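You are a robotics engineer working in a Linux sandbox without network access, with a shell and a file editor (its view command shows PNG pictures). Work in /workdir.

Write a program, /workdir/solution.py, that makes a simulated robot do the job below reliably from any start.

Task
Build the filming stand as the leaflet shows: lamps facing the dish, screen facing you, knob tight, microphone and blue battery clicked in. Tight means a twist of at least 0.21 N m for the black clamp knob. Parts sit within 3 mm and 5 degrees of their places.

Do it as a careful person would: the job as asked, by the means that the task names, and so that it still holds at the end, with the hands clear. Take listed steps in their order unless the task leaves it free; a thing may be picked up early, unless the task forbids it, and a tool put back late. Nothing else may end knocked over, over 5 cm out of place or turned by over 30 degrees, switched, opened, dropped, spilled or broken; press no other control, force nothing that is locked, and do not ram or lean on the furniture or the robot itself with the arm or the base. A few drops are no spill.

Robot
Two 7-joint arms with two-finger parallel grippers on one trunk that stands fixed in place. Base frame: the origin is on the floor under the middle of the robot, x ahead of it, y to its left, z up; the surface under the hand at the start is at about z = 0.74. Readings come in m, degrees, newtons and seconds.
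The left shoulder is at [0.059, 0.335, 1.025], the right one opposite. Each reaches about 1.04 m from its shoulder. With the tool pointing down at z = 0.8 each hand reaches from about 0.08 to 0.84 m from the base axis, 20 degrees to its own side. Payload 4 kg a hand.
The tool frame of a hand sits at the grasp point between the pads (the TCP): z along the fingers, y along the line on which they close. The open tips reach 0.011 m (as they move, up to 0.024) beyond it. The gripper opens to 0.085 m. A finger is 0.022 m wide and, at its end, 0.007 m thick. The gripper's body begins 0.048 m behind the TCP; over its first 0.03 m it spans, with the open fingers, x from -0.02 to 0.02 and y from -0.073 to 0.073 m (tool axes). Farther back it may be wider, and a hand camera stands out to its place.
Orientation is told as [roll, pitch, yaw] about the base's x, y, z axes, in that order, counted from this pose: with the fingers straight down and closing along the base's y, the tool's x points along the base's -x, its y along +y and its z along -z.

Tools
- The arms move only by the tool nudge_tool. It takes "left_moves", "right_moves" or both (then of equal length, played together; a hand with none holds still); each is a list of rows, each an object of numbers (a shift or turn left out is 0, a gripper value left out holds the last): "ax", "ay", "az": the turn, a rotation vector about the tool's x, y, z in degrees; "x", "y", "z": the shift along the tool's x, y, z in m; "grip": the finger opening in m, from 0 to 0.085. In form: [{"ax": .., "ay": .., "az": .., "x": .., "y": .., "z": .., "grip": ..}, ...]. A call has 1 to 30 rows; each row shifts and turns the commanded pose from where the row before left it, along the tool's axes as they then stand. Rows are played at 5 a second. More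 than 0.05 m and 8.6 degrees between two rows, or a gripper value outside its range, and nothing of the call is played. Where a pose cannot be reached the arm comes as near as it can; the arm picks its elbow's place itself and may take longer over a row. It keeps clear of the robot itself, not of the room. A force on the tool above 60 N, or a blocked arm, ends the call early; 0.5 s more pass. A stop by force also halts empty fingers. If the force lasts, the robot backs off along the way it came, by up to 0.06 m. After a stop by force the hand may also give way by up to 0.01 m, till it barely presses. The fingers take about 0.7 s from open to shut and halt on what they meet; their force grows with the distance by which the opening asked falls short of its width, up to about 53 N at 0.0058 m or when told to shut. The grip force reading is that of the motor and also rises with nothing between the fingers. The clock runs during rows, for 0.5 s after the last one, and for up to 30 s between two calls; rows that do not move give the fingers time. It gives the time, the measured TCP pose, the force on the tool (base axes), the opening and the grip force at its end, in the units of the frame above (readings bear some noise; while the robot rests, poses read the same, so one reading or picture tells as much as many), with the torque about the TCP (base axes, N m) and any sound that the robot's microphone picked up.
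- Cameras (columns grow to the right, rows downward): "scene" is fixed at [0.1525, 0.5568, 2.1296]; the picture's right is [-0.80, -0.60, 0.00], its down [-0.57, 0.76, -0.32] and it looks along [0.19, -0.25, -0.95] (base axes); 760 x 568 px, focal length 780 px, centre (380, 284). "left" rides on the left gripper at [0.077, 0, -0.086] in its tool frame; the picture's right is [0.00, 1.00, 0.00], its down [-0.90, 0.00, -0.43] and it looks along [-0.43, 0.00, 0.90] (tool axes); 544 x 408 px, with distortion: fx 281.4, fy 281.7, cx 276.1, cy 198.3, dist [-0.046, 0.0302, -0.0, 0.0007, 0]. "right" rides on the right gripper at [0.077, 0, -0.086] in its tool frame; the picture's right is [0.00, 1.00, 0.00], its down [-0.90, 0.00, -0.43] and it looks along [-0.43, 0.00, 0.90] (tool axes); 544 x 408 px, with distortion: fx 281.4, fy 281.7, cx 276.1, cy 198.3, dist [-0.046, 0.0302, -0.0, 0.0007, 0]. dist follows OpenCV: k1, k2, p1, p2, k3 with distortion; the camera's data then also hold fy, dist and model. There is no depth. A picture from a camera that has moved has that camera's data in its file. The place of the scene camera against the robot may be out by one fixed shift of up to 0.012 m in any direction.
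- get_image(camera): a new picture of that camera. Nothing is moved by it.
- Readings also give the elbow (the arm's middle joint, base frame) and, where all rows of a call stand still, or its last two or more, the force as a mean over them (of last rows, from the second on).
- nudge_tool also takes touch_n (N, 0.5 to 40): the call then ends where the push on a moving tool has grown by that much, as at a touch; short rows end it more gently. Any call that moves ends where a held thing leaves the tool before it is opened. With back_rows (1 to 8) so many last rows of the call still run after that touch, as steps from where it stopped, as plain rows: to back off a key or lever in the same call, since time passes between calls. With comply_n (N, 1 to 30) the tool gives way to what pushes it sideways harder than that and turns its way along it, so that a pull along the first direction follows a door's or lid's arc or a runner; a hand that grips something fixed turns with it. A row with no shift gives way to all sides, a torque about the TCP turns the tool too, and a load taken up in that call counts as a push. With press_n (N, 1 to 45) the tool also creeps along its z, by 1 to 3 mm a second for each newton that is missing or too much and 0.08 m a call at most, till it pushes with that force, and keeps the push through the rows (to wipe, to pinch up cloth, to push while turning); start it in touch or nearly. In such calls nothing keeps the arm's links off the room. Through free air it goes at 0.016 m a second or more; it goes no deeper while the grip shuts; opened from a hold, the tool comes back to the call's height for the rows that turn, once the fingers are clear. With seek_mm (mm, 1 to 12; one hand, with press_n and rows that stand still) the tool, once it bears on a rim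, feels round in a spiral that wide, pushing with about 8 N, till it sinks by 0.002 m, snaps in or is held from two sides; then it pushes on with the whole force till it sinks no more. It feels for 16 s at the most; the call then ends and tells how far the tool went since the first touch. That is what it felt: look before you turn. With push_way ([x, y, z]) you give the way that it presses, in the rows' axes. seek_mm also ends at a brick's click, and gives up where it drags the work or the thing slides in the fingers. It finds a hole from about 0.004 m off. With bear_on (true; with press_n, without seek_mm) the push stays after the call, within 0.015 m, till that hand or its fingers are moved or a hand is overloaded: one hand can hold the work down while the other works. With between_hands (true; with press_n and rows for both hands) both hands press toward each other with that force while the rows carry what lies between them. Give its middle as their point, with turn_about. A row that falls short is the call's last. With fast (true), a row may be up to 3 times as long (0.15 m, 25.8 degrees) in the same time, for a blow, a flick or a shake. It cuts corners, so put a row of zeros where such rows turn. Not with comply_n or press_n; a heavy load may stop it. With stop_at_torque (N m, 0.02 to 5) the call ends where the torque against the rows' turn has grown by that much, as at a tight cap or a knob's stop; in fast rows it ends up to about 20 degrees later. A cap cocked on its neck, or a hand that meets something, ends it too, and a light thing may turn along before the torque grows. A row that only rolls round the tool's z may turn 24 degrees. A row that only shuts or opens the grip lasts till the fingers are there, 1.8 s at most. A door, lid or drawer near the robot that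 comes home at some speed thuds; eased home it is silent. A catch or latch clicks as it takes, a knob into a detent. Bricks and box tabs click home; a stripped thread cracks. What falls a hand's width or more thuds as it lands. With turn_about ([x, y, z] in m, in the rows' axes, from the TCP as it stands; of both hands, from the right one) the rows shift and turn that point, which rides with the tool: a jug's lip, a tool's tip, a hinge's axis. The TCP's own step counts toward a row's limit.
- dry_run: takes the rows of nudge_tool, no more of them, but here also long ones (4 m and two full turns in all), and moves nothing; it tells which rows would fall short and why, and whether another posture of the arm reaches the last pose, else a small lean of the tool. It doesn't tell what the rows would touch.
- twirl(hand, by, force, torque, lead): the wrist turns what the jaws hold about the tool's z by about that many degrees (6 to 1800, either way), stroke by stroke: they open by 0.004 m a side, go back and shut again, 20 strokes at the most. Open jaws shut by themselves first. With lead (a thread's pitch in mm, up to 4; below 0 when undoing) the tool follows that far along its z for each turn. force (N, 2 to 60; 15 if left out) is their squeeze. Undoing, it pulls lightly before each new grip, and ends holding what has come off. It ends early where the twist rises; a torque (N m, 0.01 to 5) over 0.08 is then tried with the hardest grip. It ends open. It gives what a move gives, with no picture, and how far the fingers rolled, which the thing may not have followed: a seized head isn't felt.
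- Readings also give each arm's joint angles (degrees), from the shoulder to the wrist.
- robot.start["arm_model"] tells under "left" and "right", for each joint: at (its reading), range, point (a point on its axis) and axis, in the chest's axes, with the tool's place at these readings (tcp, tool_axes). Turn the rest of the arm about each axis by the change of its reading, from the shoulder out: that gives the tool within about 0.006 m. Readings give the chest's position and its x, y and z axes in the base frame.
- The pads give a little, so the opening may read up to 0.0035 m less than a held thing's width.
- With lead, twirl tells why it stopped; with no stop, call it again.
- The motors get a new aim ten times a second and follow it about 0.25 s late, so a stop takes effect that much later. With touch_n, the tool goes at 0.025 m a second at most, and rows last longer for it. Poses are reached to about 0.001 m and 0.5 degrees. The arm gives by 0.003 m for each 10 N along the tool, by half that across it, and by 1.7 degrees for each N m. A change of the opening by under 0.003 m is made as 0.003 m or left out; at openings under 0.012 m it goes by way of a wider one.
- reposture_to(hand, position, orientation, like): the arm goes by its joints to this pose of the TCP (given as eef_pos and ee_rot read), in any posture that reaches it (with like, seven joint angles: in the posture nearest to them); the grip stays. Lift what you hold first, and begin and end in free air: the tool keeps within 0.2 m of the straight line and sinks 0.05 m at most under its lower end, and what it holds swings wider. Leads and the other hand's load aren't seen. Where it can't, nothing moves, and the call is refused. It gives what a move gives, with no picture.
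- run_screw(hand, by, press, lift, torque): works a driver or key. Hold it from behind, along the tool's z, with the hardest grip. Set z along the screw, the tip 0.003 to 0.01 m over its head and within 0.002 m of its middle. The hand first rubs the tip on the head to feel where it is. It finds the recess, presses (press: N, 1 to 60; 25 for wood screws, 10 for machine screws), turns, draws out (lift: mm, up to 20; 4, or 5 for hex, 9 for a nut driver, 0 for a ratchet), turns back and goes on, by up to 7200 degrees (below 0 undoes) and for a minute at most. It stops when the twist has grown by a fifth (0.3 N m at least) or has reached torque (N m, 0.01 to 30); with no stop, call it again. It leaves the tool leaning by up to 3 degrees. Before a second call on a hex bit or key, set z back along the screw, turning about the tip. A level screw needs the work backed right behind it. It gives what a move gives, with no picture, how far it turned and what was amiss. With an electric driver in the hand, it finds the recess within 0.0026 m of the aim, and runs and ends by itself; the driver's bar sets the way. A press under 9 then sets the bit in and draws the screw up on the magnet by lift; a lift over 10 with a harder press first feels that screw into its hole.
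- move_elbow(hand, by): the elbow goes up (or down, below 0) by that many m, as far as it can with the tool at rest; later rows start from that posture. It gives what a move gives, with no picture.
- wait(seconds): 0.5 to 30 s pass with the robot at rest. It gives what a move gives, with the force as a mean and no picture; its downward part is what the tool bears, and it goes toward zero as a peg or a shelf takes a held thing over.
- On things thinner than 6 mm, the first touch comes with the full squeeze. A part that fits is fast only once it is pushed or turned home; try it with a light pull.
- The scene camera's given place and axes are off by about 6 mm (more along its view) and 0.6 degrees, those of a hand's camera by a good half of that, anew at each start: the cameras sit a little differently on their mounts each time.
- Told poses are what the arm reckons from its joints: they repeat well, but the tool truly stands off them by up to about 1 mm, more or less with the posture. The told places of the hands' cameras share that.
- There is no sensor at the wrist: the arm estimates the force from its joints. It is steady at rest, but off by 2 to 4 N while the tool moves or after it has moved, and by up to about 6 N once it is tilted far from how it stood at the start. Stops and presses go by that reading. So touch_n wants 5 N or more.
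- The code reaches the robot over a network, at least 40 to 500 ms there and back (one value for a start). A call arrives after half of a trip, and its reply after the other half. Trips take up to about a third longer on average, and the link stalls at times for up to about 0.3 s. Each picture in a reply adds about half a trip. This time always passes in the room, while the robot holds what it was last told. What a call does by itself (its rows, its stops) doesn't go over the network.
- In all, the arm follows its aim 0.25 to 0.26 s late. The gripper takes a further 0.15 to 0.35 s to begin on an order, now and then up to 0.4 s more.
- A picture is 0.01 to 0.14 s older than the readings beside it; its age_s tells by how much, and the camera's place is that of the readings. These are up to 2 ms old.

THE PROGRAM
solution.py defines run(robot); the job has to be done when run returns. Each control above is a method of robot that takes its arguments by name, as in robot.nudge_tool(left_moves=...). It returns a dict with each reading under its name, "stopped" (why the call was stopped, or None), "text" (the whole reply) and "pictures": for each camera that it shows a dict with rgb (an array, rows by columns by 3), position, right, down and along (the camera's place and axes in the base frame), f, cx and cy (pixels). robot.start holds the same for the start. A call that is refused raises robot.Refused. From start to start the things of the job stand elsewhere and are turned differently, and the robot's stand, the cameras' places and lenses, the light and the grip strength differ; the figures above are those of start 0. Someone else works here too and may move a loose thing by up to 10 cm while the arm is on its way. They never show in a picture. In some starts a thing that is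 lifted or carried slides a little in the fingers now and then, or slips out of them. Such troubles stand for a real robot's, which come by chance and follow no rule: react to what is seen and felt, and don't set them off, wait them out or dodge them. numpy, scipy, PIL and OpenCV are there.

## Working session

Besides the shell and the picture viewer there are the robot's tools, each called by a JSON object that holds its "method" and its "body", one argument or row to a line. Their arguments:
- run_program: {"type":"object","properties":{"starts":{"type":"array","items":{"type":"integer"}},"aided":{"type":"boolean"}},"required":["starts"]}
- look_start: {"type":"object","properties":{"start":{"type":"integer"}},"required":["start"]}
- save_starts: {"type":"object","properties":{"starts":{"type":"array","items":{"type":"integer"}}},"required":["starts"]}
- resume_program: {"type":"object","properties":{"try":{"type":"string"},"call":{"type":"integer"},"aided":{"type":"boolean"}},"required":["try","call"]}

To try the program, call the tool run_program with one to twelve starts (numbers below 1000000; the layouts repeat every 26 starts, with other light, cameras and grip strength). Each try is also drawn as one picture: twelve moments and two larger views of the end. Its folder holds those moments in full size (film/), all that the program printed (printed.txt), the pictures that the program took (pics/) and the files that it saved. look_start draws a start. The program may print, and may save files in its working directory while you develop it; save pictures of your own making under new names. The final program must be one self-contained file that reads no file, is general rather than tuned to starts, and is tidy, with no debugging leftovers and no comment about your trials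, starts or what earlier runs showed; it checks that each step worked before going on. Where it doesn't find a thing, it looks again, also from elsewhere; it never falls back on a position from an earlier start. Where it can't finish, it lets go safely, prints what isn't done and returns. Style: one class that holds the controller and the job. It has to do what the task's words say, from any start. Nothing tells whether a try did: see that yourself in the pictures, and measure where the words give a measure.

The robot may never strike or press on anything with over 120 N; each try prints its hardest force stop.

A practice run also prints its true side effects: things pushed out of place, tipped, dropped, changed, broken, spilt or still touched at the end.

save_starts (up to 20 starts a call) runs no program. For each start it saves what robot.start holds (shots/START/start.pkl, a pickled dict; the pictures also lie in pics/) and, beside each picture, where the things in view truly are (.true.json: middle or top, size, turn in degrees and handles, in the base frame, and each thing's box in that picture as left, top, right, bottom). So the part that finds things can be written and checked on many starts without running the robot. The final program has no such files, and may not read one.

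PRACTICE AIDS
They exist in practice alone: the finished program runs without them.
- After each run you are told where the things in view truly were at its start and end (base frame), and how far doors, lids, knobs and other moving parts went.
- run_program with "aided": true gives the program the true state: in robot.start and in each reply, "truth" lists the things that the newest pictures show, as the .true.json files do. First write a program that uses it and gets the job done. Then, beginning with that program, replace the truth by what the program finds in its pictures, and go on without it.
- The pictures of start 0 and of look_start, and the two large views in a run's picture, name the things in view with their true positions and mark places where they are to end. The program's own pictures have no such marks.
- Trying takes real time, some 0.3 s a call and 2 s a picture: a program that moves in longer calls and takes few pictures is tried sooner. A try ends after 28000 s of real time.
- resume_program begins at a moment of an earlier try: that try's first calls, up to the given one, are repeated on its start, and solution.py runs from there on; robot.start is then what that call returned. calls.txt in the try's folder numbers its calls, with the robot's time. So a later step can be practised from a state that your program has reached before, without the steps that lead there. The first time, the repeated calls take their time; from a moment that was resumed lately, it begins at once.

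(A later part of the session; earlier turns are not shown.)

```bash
            costs = np.array([options.costs[hand].mean(1) + 3 * grasps.cost + 0.5 * np.abs(grasps.pose[:, 0, 1]) for hand in HANDS])
            costs[:, box_gaps(hand_boxes(0.045), grasps.pose, some(base.shape.hull, [0, 2, 3, 4])) < 0.003] = np.inf
            for h, g in zip(*np.unravel_index(np.argsort(costs, None)[:40], costs.shape)):
                hand, grasp = HANDS[h], chosen(grasps, g)
                above = shifted(base.pose @ grasp.pose, 0.06 * EZ)
                route = np.isfinite(costs[h, g]) and plan_route(self.arms[hand], self.joints(hand), self.tools[hand], above, hand_boxes(OPEN), joined(self.scenery()))
                if route and followed(self.arms[hand], route.joints, np.concatenate([[base.pose], way]) @ grasp.pose) is not None:
                    gaps = [box_gaps(base.shape.hull, np.concatenate([[base.pose], way]), one) for one in boxes]
                    return hand, grasp, way, [part for part, gap in zip(loose, gaps) if gap[1:].min() < min(MM, gap[0] - 2 * MM)]
        raise RuntimeError('there is no way to move the base')

    def seat_of(self, step):
        return self.built[step.host].pose @ step.seat

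    def height_over_seat(self, part, step):
        """How far the part stands above its seat; infinite if it isn't in line with it."""
        local = inverse(self.seat_of(step)) @ nearest_alike(part.shape, part.pose, self.seat_of(step))
        return local[2, 3] if np.linalg.norm(local[:2, 3]) < 0.005 and angle_of(local) < 9 else np.inf

    def plan_step(self, step):
        """The loose part that is the easiest to bring to the step's seat, and the plan; clears the way if need be."""
        parts = [part for part in self.parts if part.kind == step.kind and self.is_loose(part)]
        goals = self.seat_of(step) @ SHAPES[step.kind].symmetries
        extra, usable = np.zeros(len(goals)), None
        if step.kind == 'knob':
            poses = grasps_of('knob').pose
            usable = (poses[:, 2, 2] < -0.999) & (np.abs(poses[:, 0, 3]) < MM)
        elif step.depth > 0.012:
            goals = np.concatenate([goals, shifted(goals, (step.depth - 0.009) * EZ)])
            extra = np.r_[extra, extra + 1.5]
        seen = [part for part in parts if not part.doubtful]
        plans = [(self.plan_transfer(part, goals, extra, usable), part) for part in seen]
        plans = [(plan, part) for plan, part in plans if plan]
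        if plans:
            return min(plans, key=lambda item: item[0].cost)[::-1]
        for part in seen:
            near = [other for other in self.parts if other is not part and other.pose is not None and self.is_loose(other)]
            near.sort(key=lambda other: box_gaps(other.shape.hull, other.pose, placed(part.shape.hull, part.pose), 0.1)[0])
            for without in ([other] for other in near[:3]):
                if self.plan_transfer(part, goals, extra, usable, without):
                    self.set_aside(without[0])
                    return self.plan_step(step)
        for part in parts:
            part.doubtful = True
        raise RuntimeError(f'there is no way to take a {step.kind} to its place')

    def hover_pose(self, hand, step, goal):
        """A tool pose over the seat from which the camera sees the host past the held part."""
        part, host = self.held[hand], self.built[step.host]
        obstacles, body = joined(self.scenery(part)), self.body(hand)
        above = cleared(body, goal @ part.grasp.pose, obstacles, step.depth + 0.015)
        back = unit(-above[:3, 0] * (1, 1, 0))
        mouth = apply(host.pose, host.shape.points)
        mouth = mouth[np.argsort(np.linalg.norm(mouth - apply(self.seat_of(step), step.depth * EZ), axis=1))[:80]]
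        best, least = above, np.inf
        for shift, lift in itertools.product((0, 0.015, 0.03, 0.045), (0, 0.02)):
            tool = shifted(above, shift * back + lift * EZ)
            screens = placed(joined([placed(part.shape.hull, inverse(part.grasp.pose)), finger_boxes(part.grasp.width)]), tool)
            cost = boxes_hide(screens, apply(tool, MOUNT[:3, 3]), mouth).mean() + 6 * (shift + lift)
            if cost < least and box_gaps(body, tool, obstacles)[0] > 0.012 and strain(self.arms[hand], tool) < strain(self.arms[hand], above) + 1:
                best, least = tool, cost
        return best

    def aim(self, hand, step, goal):
        """Looks at the held part and at its host, and returns the part's seat as it now shows."""
        view = self.look(hand)
        self.see_held(hand, view)
        self.see_stand(view, step.host)
        return nearest_alike(self.held[hand].shape, self.seat_of(step), goal)

    def insert(self, hand, step, goal):
        """Lowers the held part into its seat, as deep as the fingers may go, and returns how far above it it stands."""
        part = self.held[hand]
        for attempt in range(3):
            self.travel(hand, self.hover_pose(hand, step, goal))
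            goal = self.aim(hand, step, goal)
            up = goal[:3, 2]
            tool = goal @ part.grasp.pose
            self.shift_to(hand, shifted(tool, (self.tools[hand][:3, 3] - tool[:3, 3]) @ up * up))
            self.feel_to(hand, shifted(tool, (step.depth + 0.005) * up))
            goal = self.aim(hand, step, goal)
            tool, up = goal @ part.grasp.pose, goal[:3, 2]
            heights = np.arange(0, max(step.depth - 0.005, MM), MM)
            free = np.isfinite(crowding(np.full(len(heights), part.grasp.width), shifted(tool, heights[:, None] * up), *self.scenery(part)))
            if not free.any() and step.kind != 'knob':
                raise RuntimeError(f'the {part.kind} sits too badly in the hand')
            lowest = heights[np.argmax(free)]
            self.shift_to(hand, shifted(tool, (step.depth + 0.003) * up))
            height = self.press_in(hand, step, tool, up, lowest)
            if height < step.depth - 0.004 or step.depth < 0.01:
                return height
            self.rise(hand, 0.015)
        raise RuntimeError(f'the {part.kind} does not go into its seat')

    def press_in(self, hand, step, tool, up, lowest):
        """Goes down until the part bears, and feels round for the hole if it bears on the rim."""
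        def height():
            return (self.tools[hand][:3, 3] - tool[:3, 3]) @ up

        def lower(force):
            self.feel_to(hand, shifted(self.tools[hand], (lowest - (0.002 if lowest == 0 else 0) - height()) * up), force)

        lower(6)
        if step.depth > 0.01 and height() > step.depth - 0.004:
            self.play(hand, [{}], press_n=10, seek_mm=3, push_way=(-up @ self.tools[hand][:3, :3]).tolist())
        if step.depth > 0.01 and lowest + 0.002 < height() < step.depth - 0.001:
            lower(10)
        return height()

    def tighten(self, hand):
        """Screws the knob down until the twist has risen to what is asked."""
        knob = self.held.pop(hand)
        knob.doubtful, start = True, self.tools[hand][2, 3]
        for _ in range(6):
            reply = self.call('twirl', hand=hand, by=1800, force=20, torque=KNOB_TWIST, lead=KNOB_PITCH)
            if reply['stopped']:
                break
        knob.pose = shifted(knob.pose, (self.tools[hand][2, 3] - start) * EZ)
        if 'torque asked' not in str(reply['stopped']):
            raise RuntimeError(f'the knob did not get tight: {reply["stopped"]}')

    def push_home(self, hand, part, step):
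        """Pushes on the part's top with the shut fingertips; tells whether it clicked, and how high it then stands."""
        seat = self.seat_of(step)
        top = apply(part.pose, step.press) if not part.shape.reversible else apply(nearest_alike(part.shape, part.pose, seat), step.press)
        yaws = heading(seat[:3, 1]) + np.arange(0, 360, 180 if step.kind in ('head', 'camera') else 30)
        yaw, pitch = np.array(list(itertools.product(yaws, (0, -12, 12, -24, 24)))).T
        r = tool_rotation(yaw, pitch)
        tools = pose(r, top - r @ (tip_reach(0) * EZ) - 0.009 * np.sign(-r[:, 2, :1] * (pitch != 0)[:, None]) * r[:, :, 0])
        costs = (strain(self.arms[hand], shifted(tools, 0.02 * EZ)) + (pitch / 12) ** 2 + (angle_of(inverse(self.tools[hand]) @ tools) / 150) ** 2
                 + crowding(np.zeros(len(tools)), shifted(tools, (self.height_over_seat(part, step) + MM) * -EZ), *self.scenery(part)))
        self.grip(hand, 0)
        for k in np.argsort(costs)[:8]:
            route = np.isfinite(costs[k]) and self.route(hand, shifted(tools[k], 0.02 * EZ))
            if route:
                break
        else:
            raise RuntimeError(f'there is no way to push on the {part.kind}')
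        self.follow(hand, route)
        self.shift_to(hand, shifted(tools[k], 0.012 * EZ))
        way, was = (-EZ @ tools[k][:3, :3]).tolist(), self.height_over_seat(part, step)
        self.feel_to(hand, shifted(tools[k], -(was + 0.004) * EZ), 8)
        clicked = 'click' in str(self.readings.get('heard'))
        for force in (20, 32, 45) if step.clicks else (14,):
            if not clicked:
                self.play(hand, [{}] * 8, press_n=force, push_way=way)
                clicked = 'click' in str(self.readings.get('heard'))
        height = was + self.tools[hand][2, 3] - tools[k][2, 3]
        self.shift_to(hand, shifted(self.tools[hand], 0.045 * EZ), 0.012)
        return clicked, height

    def see_seated(self, hand, part, step):
        """Looks at a part that has just been let go of, and returns how far above its seat it stands."""
        seat = self.seat_of(step)
        if self.opening(hand) < OPEN - 0.005 and box_gaps(hand_boxes(OPEN), self.tools[hand], self.obstacles(hand))[0] > 0.008:
            self.grip(hand, OPEN)
        view, others = self.look(hand), self.known(part)
        self.see_stand(view, step.host)
        seat = self.seat_of(step)
        poses = seat @ pose(position=np.arange(0, step.depth, 0.003)[:, None] * EZ)
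        poses = poses[np.unique([0, np.argmax(pose_scores(part.shape, poses, [view], MM).sum(0))])]
        results = [judged(part.shape, fitted(part.shape, t, [view], others, spreads(1.5, 2, 0.7, 1), 3, about=t[:3, 3]), [view], others) for t in poses]
        found = results[-1] if results[-1].evidence > 1.15 * results[0].evidence + 5 else results[0]
        if found.edges < 0.3 or found.colours < 0.25:
            raise RuntimeError(f'the {part.kind} does not show in its seat')
        part.pose = found.pose
        return self.height_over_seat(part, step)

    def fit_part(self, step):
        """One step of the leaflet: fetches the part, puts it in, pushes it home and checks it."""
        part, plan = self.plan_step(step)
        hand = self.fetch(part, plan)
        self.insert(hand, step, plan.goal)
        if step.kind == 'knob':
            self.tighten(hand)
        else:
            self.let_go(hand)
        part.doubtful = True
        self.rise(hand, 0.04)
        self.finish_part(hand, part, step)

    def finish_part(self, hand, part, step):
        height = self.see_seated(hand, part, step)
        if step.kind not in ('dish', 'knob') and np.isfinite(height) and (step.clicks or height > 0.002):
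            clicked, _ = self.push_home(hand, part, step)
            height = self.see_seated(hand, part, step)
            if step.clicks and not clicked and height > 0.0015:
                raise RuntimeError(f'the {part.kind} did not click in')
        if height > (0.005 if step.kind == 'dish' else 0.003):
            raise RuntimeError(f'the {part.kind} is not home')
        part.pose, part.doubtful = shifted(part.pose, -height * EZ), False
        self.built[step.name] = part

    def persist(self, name, action, kind=None):
        """Tries an action a few times, freeing the hands and looking again after each trouble."""
        for attempt in range(6):
            try:
                for hand in HANDS if attempt else ():
                    self.free_hand(hand)
                if self.built['base'].doubtful:
                    self.find_base_again()
                for part in self.parts:
                    if part.doubtful and self.is_loose(part) and (part.kind == kind or part.pose is not None):
                        self.find_again(part)
                return action()
            except RuntimeError as trouble:
                print(f'{name}: {trouble}')
        raise RuntimeError(f'gave up on the {name}')

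    def build(self):
        self.find_everything()
        self.persist('base', self.place_base)
        for step in STEPS:
            self.persist(step.name, functools.partial(self.fit_part, step), step.kind)

    def run(self):
        try:
            self.build()
        except RuntimeError as trouble:
            print(trouble)
        for hand in HANDS:
            try:
                self.free_hand(hand)
                self.rest(hand)
            except RuntimeError as trouble:
                print(trouble)
        undone = [step.name for step in STEPS if step.name not in self.built]
        print('Not done: ' + ', '.join(undone) if undone else 'The filming stand is built.')


def run(robot):
    StandBuilder(robot).run()
E
python - <<'E'
s=open('/workdir/src/d_grasp.py').read()
s=s.replace('''def levelled(''','''def loaded_hand(shape, grasp):
    return joined([hand_boxes(grasp.width), placed(shape.hull, inverse(grasp.pose))])


def cleared(body, tool, obstacles, least=0.03):
    """The lowest pose straight above a tool pose at which the body is well clear of the obstacles."""
    tools = shifted(tool, (least + np.arange(0, 0.2, 0.005))[:, None] * EZ)
    free = box_gaps(body, tools, obstacles) > 0.0145
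    return tools[np.argmax(free) if free.any() else -1]


def meeting_poses(arms, grasps, shape, obstacles):
    """Poses of a part, low over the table, at which each hand comes to its grasp from its own side; the best first."""
    r = Rotation.random(1500, 0).as_matrix()
    points = grid_between((0.44, -0.12, 0.9), (0.56, 0.2, 1.11), (0.06, 0.1, 0.07)).reshape(-1, 1, 3)
    poses = pose(r, points - r @ shape.middle).reshape(-1, 4, 4)
    costs = 6 * (poses[:, 2, 3] - TABLE)
    for hand, arm in arms.items():
        tools = poses @ grasps[hand].pose
        costs += strain(arm, tools) + (angle_between(tools[:, :3, 2], (0.4, -np.sign(arm.points[1, 1]), -0.8)) / 30) ** 2
    poses = poses[np.argsort(costs)[:min(np.isfinite(costs).sum(), 600)]]
    for grasp in grasps.values():
        body = joined([loaded_hand(shape, grasp), placed(hand_boxes(OPEN), pose(position=-0.06 * EZ))])
        poses = poses[box_gaps(body, poses @ grasp.pose, obstacles, 0.04) > 0.035]
    return best_distinct(Record(middle=shape.middle, radius=0.1, symmetries=np.eye(4)[None]), poses, -np.arange(len(poses)), 0.07, 6)


def levelled(''')
open('/workdir/src/d_grasp.py','w').write(s)
s=open('/workdir/src/a_geometry.py').read()
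s=s.replace("folds=folds, floor","folds=folds, reversible=reversible, floor")
open('/workdir/src/a_geometry.py','w').write(s)
s=open('/workdir/src/e_job.py').read()
s=s.replace("like=[SIDE[hand] * angle for angle in (-25, 0, 0, 0, 0, 0, 65)] + np.array([0, 20, 0, 85, 0, 75, 0]))","like=[-25 * SIDE[hand], 20, 0, 85, 0, 75, 45 * SIDE[hand]])")
open('/workdir/src/e_job.py','w').write(s)
E
cat > tmp/wall.py <<'E'
from dev import *
V=load_views('012_start35');v=V[3]
# baseboard points in the rotated tile (x-544,y) -> raw pixel
for x,y in[(925-544,262),(1005-544,385)]:
    p=pixel_rays(v,np.array([[543-x,407-y]]))[0];e=v.camera[:3,3];print(e+(p-e)*(0-e[2])/(p[2]-e[2]))
for x,y in[(1042-544,172),(975-544,85)]:
    p=pixel_rays(v,np.array([[543-x,407-y]]))[0];e=v.camera[:3,3];print('table',e+(p-e)*(0.74-e[2])/(p[2]-e[2]))
st=pickle.load(open('shots/0/start.pkl','rb'));ch=pose(np.transpose(st['chest axes']),st['chest position'])
for h,sd in(('left',1),('right',-1)):
    a=make_arm(st['arm_model'][h],ch);r,p,y=st[h+'_ee_rot'];T=pose(tool_rotation(y,p,r),st[h+'_eef_pos']);G=pose(tool_rotation(90*sd),(0.40,0.54*sd+0.04,1.09))
    r=plan_route(a,np.array(st[h+'_joint angles']),T,G,hand_boxes(OPEN),box_set([]));print(h,r and r.joints)
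E
python tmp/wall.py
```

```text
[ 0.53 -0.77  0.  ]
[ 0.01 -0.75  0.  ]
table [ 0.47 -0.73  0.74]
table [ 0.77 -0.81  0.74]
left [-38.17  15.12  -2.23  80.71   0.59  84.19 125.95]
right [-21.53   9.2    6.33  88.28  -1.01  82.56 117.9 ]
```

```bash
cd /workdir && ls && wc -l src/*.py && cat src/a_geometry.py
```

```text
base_explore.py
data
dev.py
exp_head.py
fitdims.py
mkexp.py
pics
runs
shots
solution.py
src
start0
tmp
util.py
   418 src/a_geometry.py
    69 src/b_parts.py
   264 src/c_vision.py
   326 src/c_z_search.py
   190 src/d_arm.py
   191 src/d_grasp.py
   850 src/e_job.py
  2308 total
"""Builds the filming stand of the leaflet with two arms and their hand cameras.

Every part has a small solid model.  The models are fitted to the edges and colours in the
pictures, grasps are planned against them, and each part is looked at again before it is
taken, while it is held and after it has been put in its place.
"""
import functools
import itertools
from types import SimpleNamespace as Record

import cv2
import numpy as np
from scipy.spatial.transform import Rotation

MM = 0.001
TABLE = 0.74
EX, EY, EZ = np.eye(3)


# ---------------------------------------------------------------------------------------------
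# Poses are 4 x 4 matrices in metres; angles are in degrees unless a name says otherwise.
# ---------------------------------------------------------------------------------------------

def unit(v):
    v = np.asarray(v, float)
    return v / np.maximum(np.linalg.norm(v, axis=-1, keepdims=True), 1e-12)


def turn(axis, degrees):
    """Rotation matrix (or matrices) about an axis."""
    cross = np.cross(np.eye(3), unit(axis)[..., None, :])
    angle = np.radians(np.asarray(degrees, float))[..., None, None]
    return np.eye(3) + np.sin(angle) * cross + (1 - np.cos(angle)) * cross @ cross


def pose(rotation=np.eye(3), position=(0, 0, 0)):
    rotation, position = np.asarray(rotation, float), np.asarray(position, float)
    out = np.zeros(np.broadcast_shapes(rotation.shape[:-2], position.shape[:-1]) + (4, 4))
    out[..., :3, :3], out[..., :3, 3], out[..., 3, 3] = rotation, position, 1
    return out


def at(x=0, y=0, z=0, yaw=0):
    """A pose given in millimetres."""
    return pose(turn(EZ, yaw), np.array([x, y, z]) * MM)


def inverse(t):
    r = np.swapaxes(t[..., :3, :3], -1, -2)
    return pose(r, -(r @ t[..., :3, 3:])[..., 0])


def apply(t, points):
    return np.asarray(points) @ np.swapaxes(t[..., :3, :3], -1, -2) + (t[:3, 3] if t.ndim == 2 else t[..., None, :3, 3])


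def shifted(t, by):
    return pose(t[..., :3, :3], t[..., :3, 3] + by)


def twisted(t, change, about):
    """t after a turn about a point and a shift; change = rotation vector (radians) and shift."""
    r = Rotation.from_rotvec(change[:3]).as_matrix()
    return pose(r, about - r @ about + change[3:]) @ t


def rotation_vector(r):
    return Rotation.from_matrix(r).as_rotvec()


def angle_of(r):
    return np.degrees(np.arccos(np.clip((np.trace(r[..., :3, :3], axis1=-2, axis2=-1) - 1) / 2, -1, 1)))


def angle_between(a, b):
    return np.degrees(np.arccos(np.clip(np.sum(unit(a) * unit(b), -1), -1, 1)))


def swing(a, b):
    """The shortest rotation that takes direction a to direction b."""
    axis = np.cross(a, b)
    if np.linalg.norm(axis) < 1e-9:
        axis = np.cross(a, np.eye(3)[np.argmin(np.abs(a))])
    return turn(axis, angle_between(a, b))


def heading(v):
    return np.degrees(np.arctan2(v[1], v[0]))


def wrapped(degrees):
    return (degrees + 180) % 360 - 180


# ---------------------------------------------------------------------------------------------
# Solid models: blocks less pockets, turned profiles and painted patches, given in millimetres.
# ---------------------------------------------------------------------------------------------

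RIDGE, GROOVE, SMOOTH, PAINTED = range(4)
ANY_HUE = (0, 360)
PAINTS = {  # ranges of hue, saturation and value
    'black': (ANY_HUE, (0, 0.16), (0, 76)), 'slate': (ANY_HUE, (0, 0.08), (50, 112)),
    'graphite': (ANY_HUE, (0, 0.11), (62, 135)), 'grey': (ANY_HUE, (0, 0.07), (118, 195)),
    'steel': (ANY_HUE, (0, 0.14), (105, 235)), 'white': (ANY_HUE, (0, 0.16), (165, 256)),
    'beige': ((31, 46), (0.17, 0.3), (150, 240)), 'cream': ((32, 56), (0.14, 0.5), (110, 256)),
    'red': ((-10, 8), (0.5, 1), (50, 256)), 'orange': ((13, 26), (0.6, 1), (90, 256)),
    'yellow': ((43, 58), (0.5, 1), (110, 256)), 'lime': ((70, 100), (0.3, 1), (90, 256)),
    'green': ((85, 160), (0.13, 0.55), (60, 230)), 'blue': ((205, 230), (0.38, 1), (85, 256)),
    'wood': ((20, 34), (0.3, 0.55), (70, 220)), 'navy': ((198, 240), (0.12, 0.8), (40, 180)),
}


def paint_table(hues, saturations, values):
    """For every tone, how well it goes with a paint (0 to 1)."""
    def inside(x, ends, soft):
        return np.exp(-0.5 * (np.maximum(np.abs(x - np.mean(ends)) - np.ptp(ends) / 2, 0) / soft) ** 2)

    hue, saturation, value = (np.indices((64, 32, 32)).reshape(3, -1) + 0.5) * [[360 / 64], [1 / 32], [8]]
    hue = np.mean(hues) + wrapped(hue - np.mean(hues))
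    return inside(hue, hues, 4) * inside(saturation, saturations, 0.035) * inside(value, values, np.where(value > values[1], 0.15, 0.09) * value + 2)


PAINT_TABLES = np.array([paint_table(*ranges) for ranges in PAINTS.values()], np.float32)


def block(width, depth, bottom, top, x=0, y=0):
    return np.array([[x - width / 2, y - depth / 2, bottom], [x + width / 2, y + depth / 2, top]], float)


def filled_cells(blocks, pockets):
    """Cuts space at every face and tells which cells are solid."""
    every = np.array(list(blocks) + list(pockets))
    cuts = [np.unique(every[:, :, a].round(6)) for a in range(3)]
    middles = np.stack(np.meshgrid(*[(c[1:] + c[:-1]) / 2 for c in cuts], indexing='ij'), -1)
    solid = np.zeros(middles.shape[:3], bool)
    for boxes, value in ((blocks, True), (pockets, False)):
        for low, high in boxes:
            solid[((middles > low) & (middles < high)).all(-1)] = value
    return cuts, solid


def cell_edges(cuts, solid):
    """Straight edges as (start, end, normal, other normal, kind)."""
    edges = []
    for a in range(3):
        b, c = (a + 1) % 3, (a + 2) % 3
        s = np.pad(solid, 1).transpose(b, c, a).astype(int)
        code = s[:-1, :-1] + 2 * s[1:, :-1] + 4 * s[:-1, 1:] + 8 * s[1:, 1:]
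        for quadrant, kind in itertools.product(range(4), (RIDGE, GROOVE)):
            change = np.diff((code == (1 << quadrant if kind == RIDGE else 15 - (1 << quadrant))).astype(int))
            side = -1 if kind == RIDGE else 1
            normals = side * (2 * (quadrant & 1) - 1) * np.eye(3)[b], side * ((quadrant & 2) - 1) * np.eye(3)[c]
            for (i, j, first), (_, _, last) in zip(np.argwhere(change > 0), np.argwhere(change < 0)):
                ends = np.zeros((2, 3))
                ends[:, b], ends[:, c], ends[:, a] = cuts[b][i], cuts[c][j], cuts[a][[first, last]]
                edges.append((*ends, *normals, kind))
    return edges


def merged_cells(cuts, solid):
    """Few boxes that together fill the solid cells."""
    left, boxes = solid.copy(), []
    while left.any():
        low = np.argwhere(left.transpose(2, 0, 1))[0][[1, 2, 0]]
        high = low + 1
        for a in range(3):
            while high[a] < solid.shape[a] and solid[tuple(map(slice, low, high + np.eye(3, dtype=int)[a]))].all():
                high[a] += 1
        left[tuple(map(slice, low, high))] = False
        boxes.append([[cuts[a][end[a]] for a in range(3)] for end in (low, high)])
    return boxes


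def face_points(low, high, step):
    """Points and normals on the six faces of a box."""
    for a, side in itertools.product(range(3), (0, 1)):
        counts = np.maximum(((high - low) / step).round().astype(int), 1)
        ticks = [low[k] + (np.arange(counts[k]) + 0.5) / counts[k] * (high[k] - low[k]) for k in range(3)]
        ticks[a] = np.array([(low, high)[side][a]])
        yield np.stack(np.meshgrid(*ticks), -1).reshape(-1, 3), (2 * side - 1) * np.eye(3)[a]


def lathe(profile, paints=None, x=0, y=0, cores=(), facets=36):
    """A turned body: (radius, height) from its bottom outward and up; cores are solid drums in it."""
    return Record(profile=np.array(profile, float), paints=paints, centre=np.array([x, y, 0.0]),
                  cores=cores, facets=facets)


def lathe_surface(body, paint, step):
    """Edges and painted surface points of a turned body."""
    edges, skin = [], []
    ring = lambda offset: turn(EZ, (np.arange(body.facets + 1) + offset) * 360 / body.facets)
    corner, middle = ring(0), ring(0.5)
    points = np.c_[body.profile[:, 0], np.zeros(len(body.profile)), body.profile[:, 1]]
    along = unit(np.diff(points, axis=0))
    normals = np.cross(EY, along)
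    paints = body.paints or [paint] * len(along)
    for i, normal in enumerate(normals):
        a, b = points[i], points[i + 1]
        rows = max(int(round(np.linalg.norm(b - a) / step)), 1)
        for p in a + (np.arange(rows)[:, None] + 0.5) / rows * (b - a):
            count = max(int(2 * np.pi * p[0] / step), 3)
            around = turn(EZ, np.arange(count) * 360 / count)
            skin.append((around @ p + body.centre, around @ normal, paints[i]))
        for k in range(body.facets):
            if normal[0] > 0.05:
                edges.append((corner[k + 1] @ a + body.centre, corner[k + 1] @ b + body.centre,
                              middle[k] @ normal, middle[k + 1] @ normal, SMOOTH))
            if i:
                bend = angle_between(normals[i - 1], normal)
                hollow = along[i] @ normals[i - 1] > 1e-6
                kind = (GROOVE if hollow else RIDGE) if bend > 38 else PAINTED if paints[i] != paints[i - 1] else SMOOTH
                if kind != SMOOTH or not hollow:
                    wide = a * [1 / np.cos(np.pi / body.facets), 1, 1]
                    edges.append((corner[k] @ wide + body.centre, corner[k + 1] @ wide + body.centre,
                                  middle[k] @ normals[i - 1], middle[k] @ normal, kind))
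    return edges, skin


def patch(centre, across, up, paint, oval=False):
    """A flat painted mark; across and up are its half axes, and it faces along across x up."""
    return Record(centre=np.array(centre, float), across=np.array(across, float), up=np.array(up, float),
                  paint=paint, oval=oval)


def patch_surface(mark, step):
    normal = unit(np.cross(mark.across, mark.up))
    angles = np.radians(np.arange(0, 361, 30) if mark.oval else np.arange(45, 406, 90))
    reach = 1.03 if mark.oval else np.sqrt(2)
    rim = mark.centre + reach * (np.cos(angles)[:, None] * mark.across + np.sin(angles)[:, None] * mark.up)
    counts = [max(int(2 * np.linalg.norm(half) / step), 5) for half in (mark.across, mark.up)]
    u, v = [g.reshape(-1, 1) for g in np.meshgrid(*[(np.arange(n) + 0.5) * 2 / n - 1 for n in counts])]
    points = (mark.centre + u * mark.across + v * mark.up)[(np.hypot(u, v)[:, 0] < 0.9) | (not mark.oval)]
    return [(a, b, normal, normal, PAINTED) for a, b in zip(rim, rim[1:])], [(points, normal, mark.paint)]


def under_patch(mark, points):
    offset = points - mark.centre
    u, v = offset @ mark.across / (mark.across @ mark.across), offset @ mark.up / (mark.up @ mark.up)
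    return (np.abs(offset @ unit(np.cross(mark.across, mark.up))) < 1.5) & (np.maximum(abs(u), abs(v)) < 1.15)


def drum_boxes(radius, bottom, top, x=0, y=0):
    """Four boxes whose union is the octagon round a drum."""
    half = np.array([radius, radius * np.tan(np.pi / 8), (top - bottom) / 2]) * MM
    return [(at(x, y, (top + bottom) / 2, yaw), half) for yaw in (0, 45, 90, 135)]


def box_set(boxes):
    """Boxes as arrays of poses and half sizes."""
    return Record(poses=np.array([b[0] for b in boxes]).reshape(-1, 4, 4),
                  halves=np.array([b[1] for b in boxes]).reshape(-1, 3))


def as_box(ends):
    return at(*np.mean(ends, axis=0)), (np.array(ends[1]) - ends[0]) / 2 * MM


def within(points, boxes):
    inside = np.zeros(len(points), bool)
    for low, high in boxes:
        inside |= ((points > low) & (points < high)).all(1)
    return inside


def lit_sides(middles, normal, other, kind, blocks, rims_above):
    """For each edge the way onto its brighter side, where that is known: a rim outshines its pocket."""
    lit = np.zeros_like(middles)
    for a, b in ((normal, other), (other, normal)):
        rim = within(middles + 0.3 * (b - a), blocks) & ~within(middles + 0.3 * (a - b), blocks)
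        rim |= (a[:, 2] > 0.9) & (middles[:, 2] > rims_above)
        lit[rim & (kind == RIDGE)] = -b[rim & (kind == RIDGE)]
    return lit


def make_shape(paint, blocks=(), pockets=(), lathes=(), patches=(), step=2.5, floor=0, folds=1, reversible=False):
    """A solid model.  Boards have a floor; folds and reversible tell how it can be turned and look the same."""
    edges, skin, solids = [], [], []
    if len(blocks):
        cuts, solid = filled_cells(blocks, pockets)
        edges += cell_edges(cuts, solid)
        solids = merged_cells(cuts, solid)
        for low, high in blocks:
            for points, normal in face_points(low, high, 1.5 * step):
                bare = ~within(points + 0.1 * normal, blocks)
                for mark in patches:
                    bare &= ~under_patch(mark, points)
                hole = within(points - 0.1 * normal, pockets)
                skin.append((points[bare & ~hole], normal, paint))
    for body in lathes:
        more_edges, more_skin = lathe_surface(body, paint, 1.5 * step)
        edges, skin = edges + more_edges, skin + more_skin
    for mark in patches:
        more_edges, more_skin = patch_surface(mark, 1.5 * step)
        edges, skin = edges + more_edges, skin + more_skin
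    skin = [s for s in skin if s[2] and len(s[0])]
    start, end, normal, other, kind = map(np.array, zip(*edges))
    lengths = np.linalg.norm(end - start, axis=1)
    counts = np.maximum((lengths / step).round().astype(int), 1)
    line = np.repeat(np.arange(len(counts)), counts)
    share = np.concatenate([(np.arange(n) + 0.5) / n for n in counts])
    drums = [(*core, *body.centre[:2]) for body in lathes for core in body.cores]
    corners = np.vstack([start, end]) * MM
    middle = (corners.min(0) + corners.max(0)) / 2
    turns = turn(EZ, np.arange(folds) * 360 / folds)
    turns = np.concatenate([turns, turn(EY, 180) @ turns]) if reversible else turns
    paints = np.concatenate([[list(PAINTS).index(s[2])] * len(s[0]) for s in skin])
    tones = PAINT_TABLES[np.unique(paints)].max(0).reshape(-1, 32)
    shaded = np.maximum(tones, tones[:, np.minimum(np.arange(32) * 1.25, 31).astype(int)]).ravel()
    return Record(
        tones=shaded, symmetries=pose(turns, middle - turns @ middle), folds=folds, reversible=reversible, floor=floor * MM,
        paint=paint, lines=np.stack([start, end], 1) * MM, line=line, share=share,
        points=(start[line] + share[:, None] * (end - start)[line]) * MM, tangents=unit(end - start)[line],
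        normals=np.stack([normal, other])[:, line], kinds=kind[line], lengths=(lengths / counts)[line] * MM,
        lit=lit_sides((start + end) / 2, normal, other, kind, blocks, floor + 1 if floor else np.inf)[line],
        skin=np.vstack([s[0] for s in skin]) * MM,
        skin_normals=np.vstack([np.broadcast_to(s[1], s[0].shape) for s in skin]),
        skin_paints=paints,
        handles=box_set([as_box(b) for b in blocks]), solids=box_set([as_box(b) for b in solids]),
        drums=np.array(drums).reshape(-1, 5) * MM,
        hull=box_set([as_box(b) for b in blocks] + [b for d in drums for b in drum_boxes(*d)]),
        corners=np.unique(corners.round(6), axis=0), middle=middle,
        radius=np.linalg.norm(corners - middle, axis=1).max())


def placed(boxes, t):
    return Record(poses=t @ boxes.poses, halves=boxes.halves)


def some(boxes, which):
    return Record(poses=boxes.poses[which], halves=boxes.halves[which])


def joined(sets):
    sets = list(sets) + [box_set([])]
    return Record(poses=np.concatenate([s.poses for s in sets]), halves=np.concatenate([s.halves for s in sets]))


def box_entries(boxes, eye, points, slack):
    """For each point, the share of the way from the eye at which the line of sight first enters a box."""
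    if not len(boxes.poses) or not len(points):
        return np.full(len(points), np.inf)
    rotations, halves = boxes.poses[:, :3, :3], boxes.halves[..., None] - slack
    origin = np.swapaxes((eye - boxes.poses[:, None, :3, 3]) @ rotations, 1, 2)
    rays = np.swapaxes(rotations, 1, 2) @ (points - eye).T
    rays = np.where(np.abs(rays) < 1e-9, 1e-9, rays)
    spread, centre = np.abs(halves / rays), -origin / rays
    enter, leave = (centre - spread).max(1), (centre + spread).min(1)
    return np.where((enter < leave) & (leave > 0), enter, np.inf).min(0)


def boxes_hold(boxes, points, slack=0):
    """Whether each point lies in one of the boxes."""
    return (np.abs((points - boxes.poses[:, None, :3, 3]) @ boxes.poses[:, :3, :3]) < boxes.halves[:, None] - slack).all(-1).any(0)


def boxes_hide(boxes, eye, points, slack=0.4 * MM):
    """Whether boxes stand between the eye and each point."""
    return box_entries(boxes, eye, points, slack) < 1


def drums_hide(drums, eye, points, slack=0.4 * MM):
    """Whether upright drums (radius, bottom, top, x, y) stand between the eye and each point."""
    hidden = np.zeros(len(points), bool)
    rays = points - eye
    rise = np.where(np.abs(rays[:, 2]) < 1e-9, 1e-9, rays[:, 2])
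    for radius, bottom, top, x, y in drums:
        origin = eye[:2] - (x, y)
        a, b = np.sum(rays[:, :2] ** 2, 1) + 1e-15, rays[:, :2] @ origin
        root = np.sqrt(np.maximum(b * b - a * (origin @ origin - (radius - slack) ** 2), 0))
        low, high = (bottom + slack - eye[2]) / rise, (top - slack - eye[2]) / rise
        enter = np.maximum((-b - root) / a, np.minimum(low, high))
        leave = np.minimum((-b + root) / a, np.maximum(low, high))
        hidden |= (enter < leave) & (enter < 1) & (leave > 0)
    return hidden


def shape_hides(shape, t, eye, points):
    back = inverse(t)
    eye, points = apply(back, eye), apply(back, points)
    return boxes_hide(shape.solids, eye, points) | drums_hide(shape.drums, eye, points)


def box_gaps(moving, frames, fixed, beyond=0.03):
    """Least gap between a set of boxes, put at each of the frames, and a fixed set (below 0: overlap)."""
    frames = np.reshape(frames, (-1, 4, 4))
    gaps = np.full(len(frames), beyond)
    if not len(fixed.poses) or not len(moving.poses):
        return gaps
    reach, everything = np.linalg.norm(moving.halves, axis=1), fixed
    spans = np.einsum('nij,nj->ni', np.abs(fixed.poses[:, :3, :3]), fixed.halves)
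    for first in range(0, len(frames), 100):
        poses = frames[first:first + 100, None] @ moving.poses
        centres, extent = poses[..., :3, 3].reshape(-1, 3), np.tile(reach + beyond, len(poses))[:, None]
        about = ((everything.poses[:, :3, 3] + spans > (centres - extent).min(0))
                 & (everything.poses[:, :3, 3] - spans < (centres + extent).max(0))).all(1)
        if not about.any():
            continue
        fixed = Record(poses=everything.poses[about], halves=everything.halves[about])
        local = (centres[None] - fixed.poses[:, None, :3, 3]) @ fixed.poses[:, :3, :3]
        apart = np.linalg.norm(np.maximum(np.abs(local) - fixed.halves[:, None], 0), axis=-1)
        j, f, i = np.nonzero(apart.reshape(len(apart), len(poses), -1) < reach + beyond)
        offset = local.reshape(len(apart), len(poses), -1, 3)[j, f, i]
        r = np.swapaxes(fixed.poses[j, :3, :3], 1, 2) @ poses[f, i, :3, :3]
        a, b, size = fixed.halves[j], moving.halves[i], np.abs(r)
        gap = np.maximum((np.abs(offset) - a - np.einsum('nij,nj->ni', size, b)).max(1, initial=-1),
                         (np.abs(np.einsum('nij,ni->nj', r, offset)) - b - np.einsum('nij,ni->nj', size, a)).max(1, initial=-1))
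        near = np.nonzero(gap < beyond)[0]
        offset, r, a, b, size, gap = offset[near], r[near], a[near], b[near], size[near], gap[near]
        for p, q in itertools.product(range(3), repeat=2):
            p1, p2, q1, q2 = (p + 1) % 3, (p + 2) % 3, (q + 1) % 3, (q + 2) % 3
            length = np.hypot(r[:, p1, q], r[:, p2, q])
            span = (np.abs(offset[:, p2] * r[:, p1, q] - offset[:, p1] * r[:, p2, q])
                    - a[:, p1] * size[:, p2, q] - a[:, p2] * size[:, p1, q]
                    - b[:, q1] * size[:, p, q2] - b[:, q2] * size[:, p, q1])
            gap = np.where(length > 0.05, np.maximum(gap, span / np.maximum(length, 0.05)), gap)
        np.minimum.at(gaps, first + f[near], gap)
    return gaps
```

```bash
cd /workdir && cat src/b_parts.py
```

```text
# ---------------------------------------------------------------------------------------------
# The kit.  Each shape stands on its origin as it does in the finished stand, its front toward -y.
# ---------------------------------------------------------------------------------------------

def board(paint, width, depth, top, sockets, lathes=()):
    """A plate with sockets given as (x, y, inner width, inner depth, wall, height)."""
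    walls = [block(w + 2 * wall, d + 2 * wall, top, height, x, y) for x, y, w, d, wall, height in sockets]
    holes = [block(w, d, top, height + 1, x, y) for x, y, w, d, _, height in sockets]
    return make_shape(paint, [block(width, depth, 0, top)] + walls, holes, lathes, step=4, floor=top)


def brick(paint, width, depth, height):
    return make_shape(paint, [block(width, depth, 0, height)], step=2 if height < 50 else 3,
                      folds=4 if width == depth else 2, reversible=True)


def easel(width, height):
    """A printed sheet of any colours, with the room that its stand takes up behind it."""
    shape = make_shape('white', [block(width, 4, 0, height)], step=5)
    shape.tones = np.ones_like(shape.tones)
    shape.solids = shape.hull = box_set([as_box(block(width + 4, 100, -2, height, 0, 47.9))])
    return shape


ROUND = 24


SHAPES = {
    'base': board('slate', 244, 200, 13.8, [
        (0, 70, 20.5, 20.5, 4.85, 65), (0, 26, 111.2, 5, 3.8, 29), (-78, 72, 61.2, 9.9, 3.8, 35),
        (78, 72, 57.1, 20.9, 3.8, 35), (-100, -30, 15, 15, 4.75, 40), (100, -30, 15, 15, 4.75, 40)],
        [lathe([(26, 15), (26, 19), (22.45, 19), (22.45, 15)], y=-30)]),
    'grey tray': board('grey', 317.7, 317.7, 10, [
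        (-105, 115, 22, 22, 4.8, 35), (-20, 115, 16.2, 16.2, 4.8, 30), (40, 115, 16.2, 16.2, 4.8, 30),
        (115, 115, 58, 22.2, 4.8, 22), (-75, 35, 112, 6, 4.8, 21), (80, 35, 62.2, 11.4, 4.8, 25)]),
    'beige tray': board('beige', 317.7, 317.7, 10, [
        (-100, 110, 50, 6, 4.8, 25), (-10, 110, 50, 6, 4.8, 25), (90, 110, 8, 8, 4.8, 25), (-100, 30, 32, 14, 4.8, 20),
        (-10, 30, 32, 14, 4.8, 20), (90, 30, 26, 12, 4.8, 20), (90, -40, 27, 27, 4.8, 20)]),
    'leaflet': easel(421, 297),
    'card': brick('white', 110, 4, 80),
    'dish': make_shape('green', lathes=[lathe([(0, 0), (21, 0), (28, 5), (31, 12), (33, 26), (30, 26), (28, 13), (20, 5), (0, 4)],
                                              cores=[(22, 0, 5), (30, 5, 12), (33, 12, 26)])], step=3, folds=ROUND),
    'monitor': make_shape('navy', [block(60, 9, 0, 115)], step=3, patches=[
        patch((0, -4.5, 68.6), (18, 0, 0), (0, 0, 18), 'lime', True), patch((0, -4.5, 20), (5.3, 0, 0), (0, 0, 5.3), 'red', True)]),
    'power bank': brick('white', 56, 20, 85),
    'stalk': brick('steel', 14, 14, 90),
    'head': make_shape('graphite', [block(56, 36, 0, 50)],
                       [block(49.1, 5.1, 4.5, 51, 0, -12.65), block(41, 8, 7, 51, 0, -15), block(31.1, 13, 28, 51, 0, 5),
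                        block(15, 15, -1, 20, 0, 3)], patches=[patch((0, -10.1, 28), (22, 0, 0), (0, 0, 20), 'cream')], step=2),
    'diffuser': brick('white', 48, 4, 62),
    'yellow battery': brick('yellow', 30, 12, 40),
    'column': make_shape('steel', [block(20, 20, 0, 170)], lathes=[lathe([(4, 170), (4, 186), (0, 186)], cores=[(4, 170, 186)])], step=3, folds=4),
    'boom': make_shape('red', [block(34, 77, 0, 32, 0, 54.5), block(21.7, 58.7, 16.5, 31.3, 0, -13.35), block(66, 49.6, 0, 31, 0, -67.5)],
                       [block(57.7, 41.8, 13.2, 33, 0, -67.5), block(29.4, 29.4, -1, 33, 0, -67.5), block(9.8, 9.8, -1, 33, 0, 32.5),
                        block(20.6, 20.6, -1, 24, 0, 32.5), block(6.9, 6.9, 16, 33, 0, 80.3)]),
    'knob': make_shape('black', lathes=[lathe([(0, 0), (9, 0), (9, 6), (15.3, 6), (15.3, 20), (4.25, 20), (4.25, 17)],
                                              cores=[(9, 0, 6), (15.3, 6, 20)])], step=2, folds=ROUND),
    'microphone': make_shape('black', lathes=[lathe(
        [(0, 0), (1.8, 0), (3, 2.8), (3, 14), (8.9, 14), (8.9, 40), (9, 56), (6.9, 59), (0, 60)],
        ['steel'] * 3 + ['black'] * 2 + ['steel'] * 3, cores=[(3, 0, 14), (9, 14, 59)])], step=2, folds=ROUND),
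    'camera': make_shape('black', [block(56, 40, 12, 47)], [block(24.8, 11, 25, 48)], [lathe([(0, 0), (12, 0), (12, 12)], cores=[(12, 0, 12)])],
                         [patch((s * 20, s * 12, 47.3), (3.4, 0, 0), (0, 3.4, 0), 'red', True) for s in (-1, 1)], step=2, folds=2),
    'windshield': make_shape('orange', lathes=[lathe([(9.5, 12), (9.5, 0), (16, 0), (16, 27), (13.9, 31.3), (9.6, 36), (0, 36)],
                                                     cores=[(16, 0, 30), (13, 30, 36)])], step=2, folds=ROUND),
    'blue battery': brick('blue', 24, 10, 34),
}
SHAPES['base'].handles = some(SHAPES['base'].handles, [1])  # it is moved by the column's socket
```

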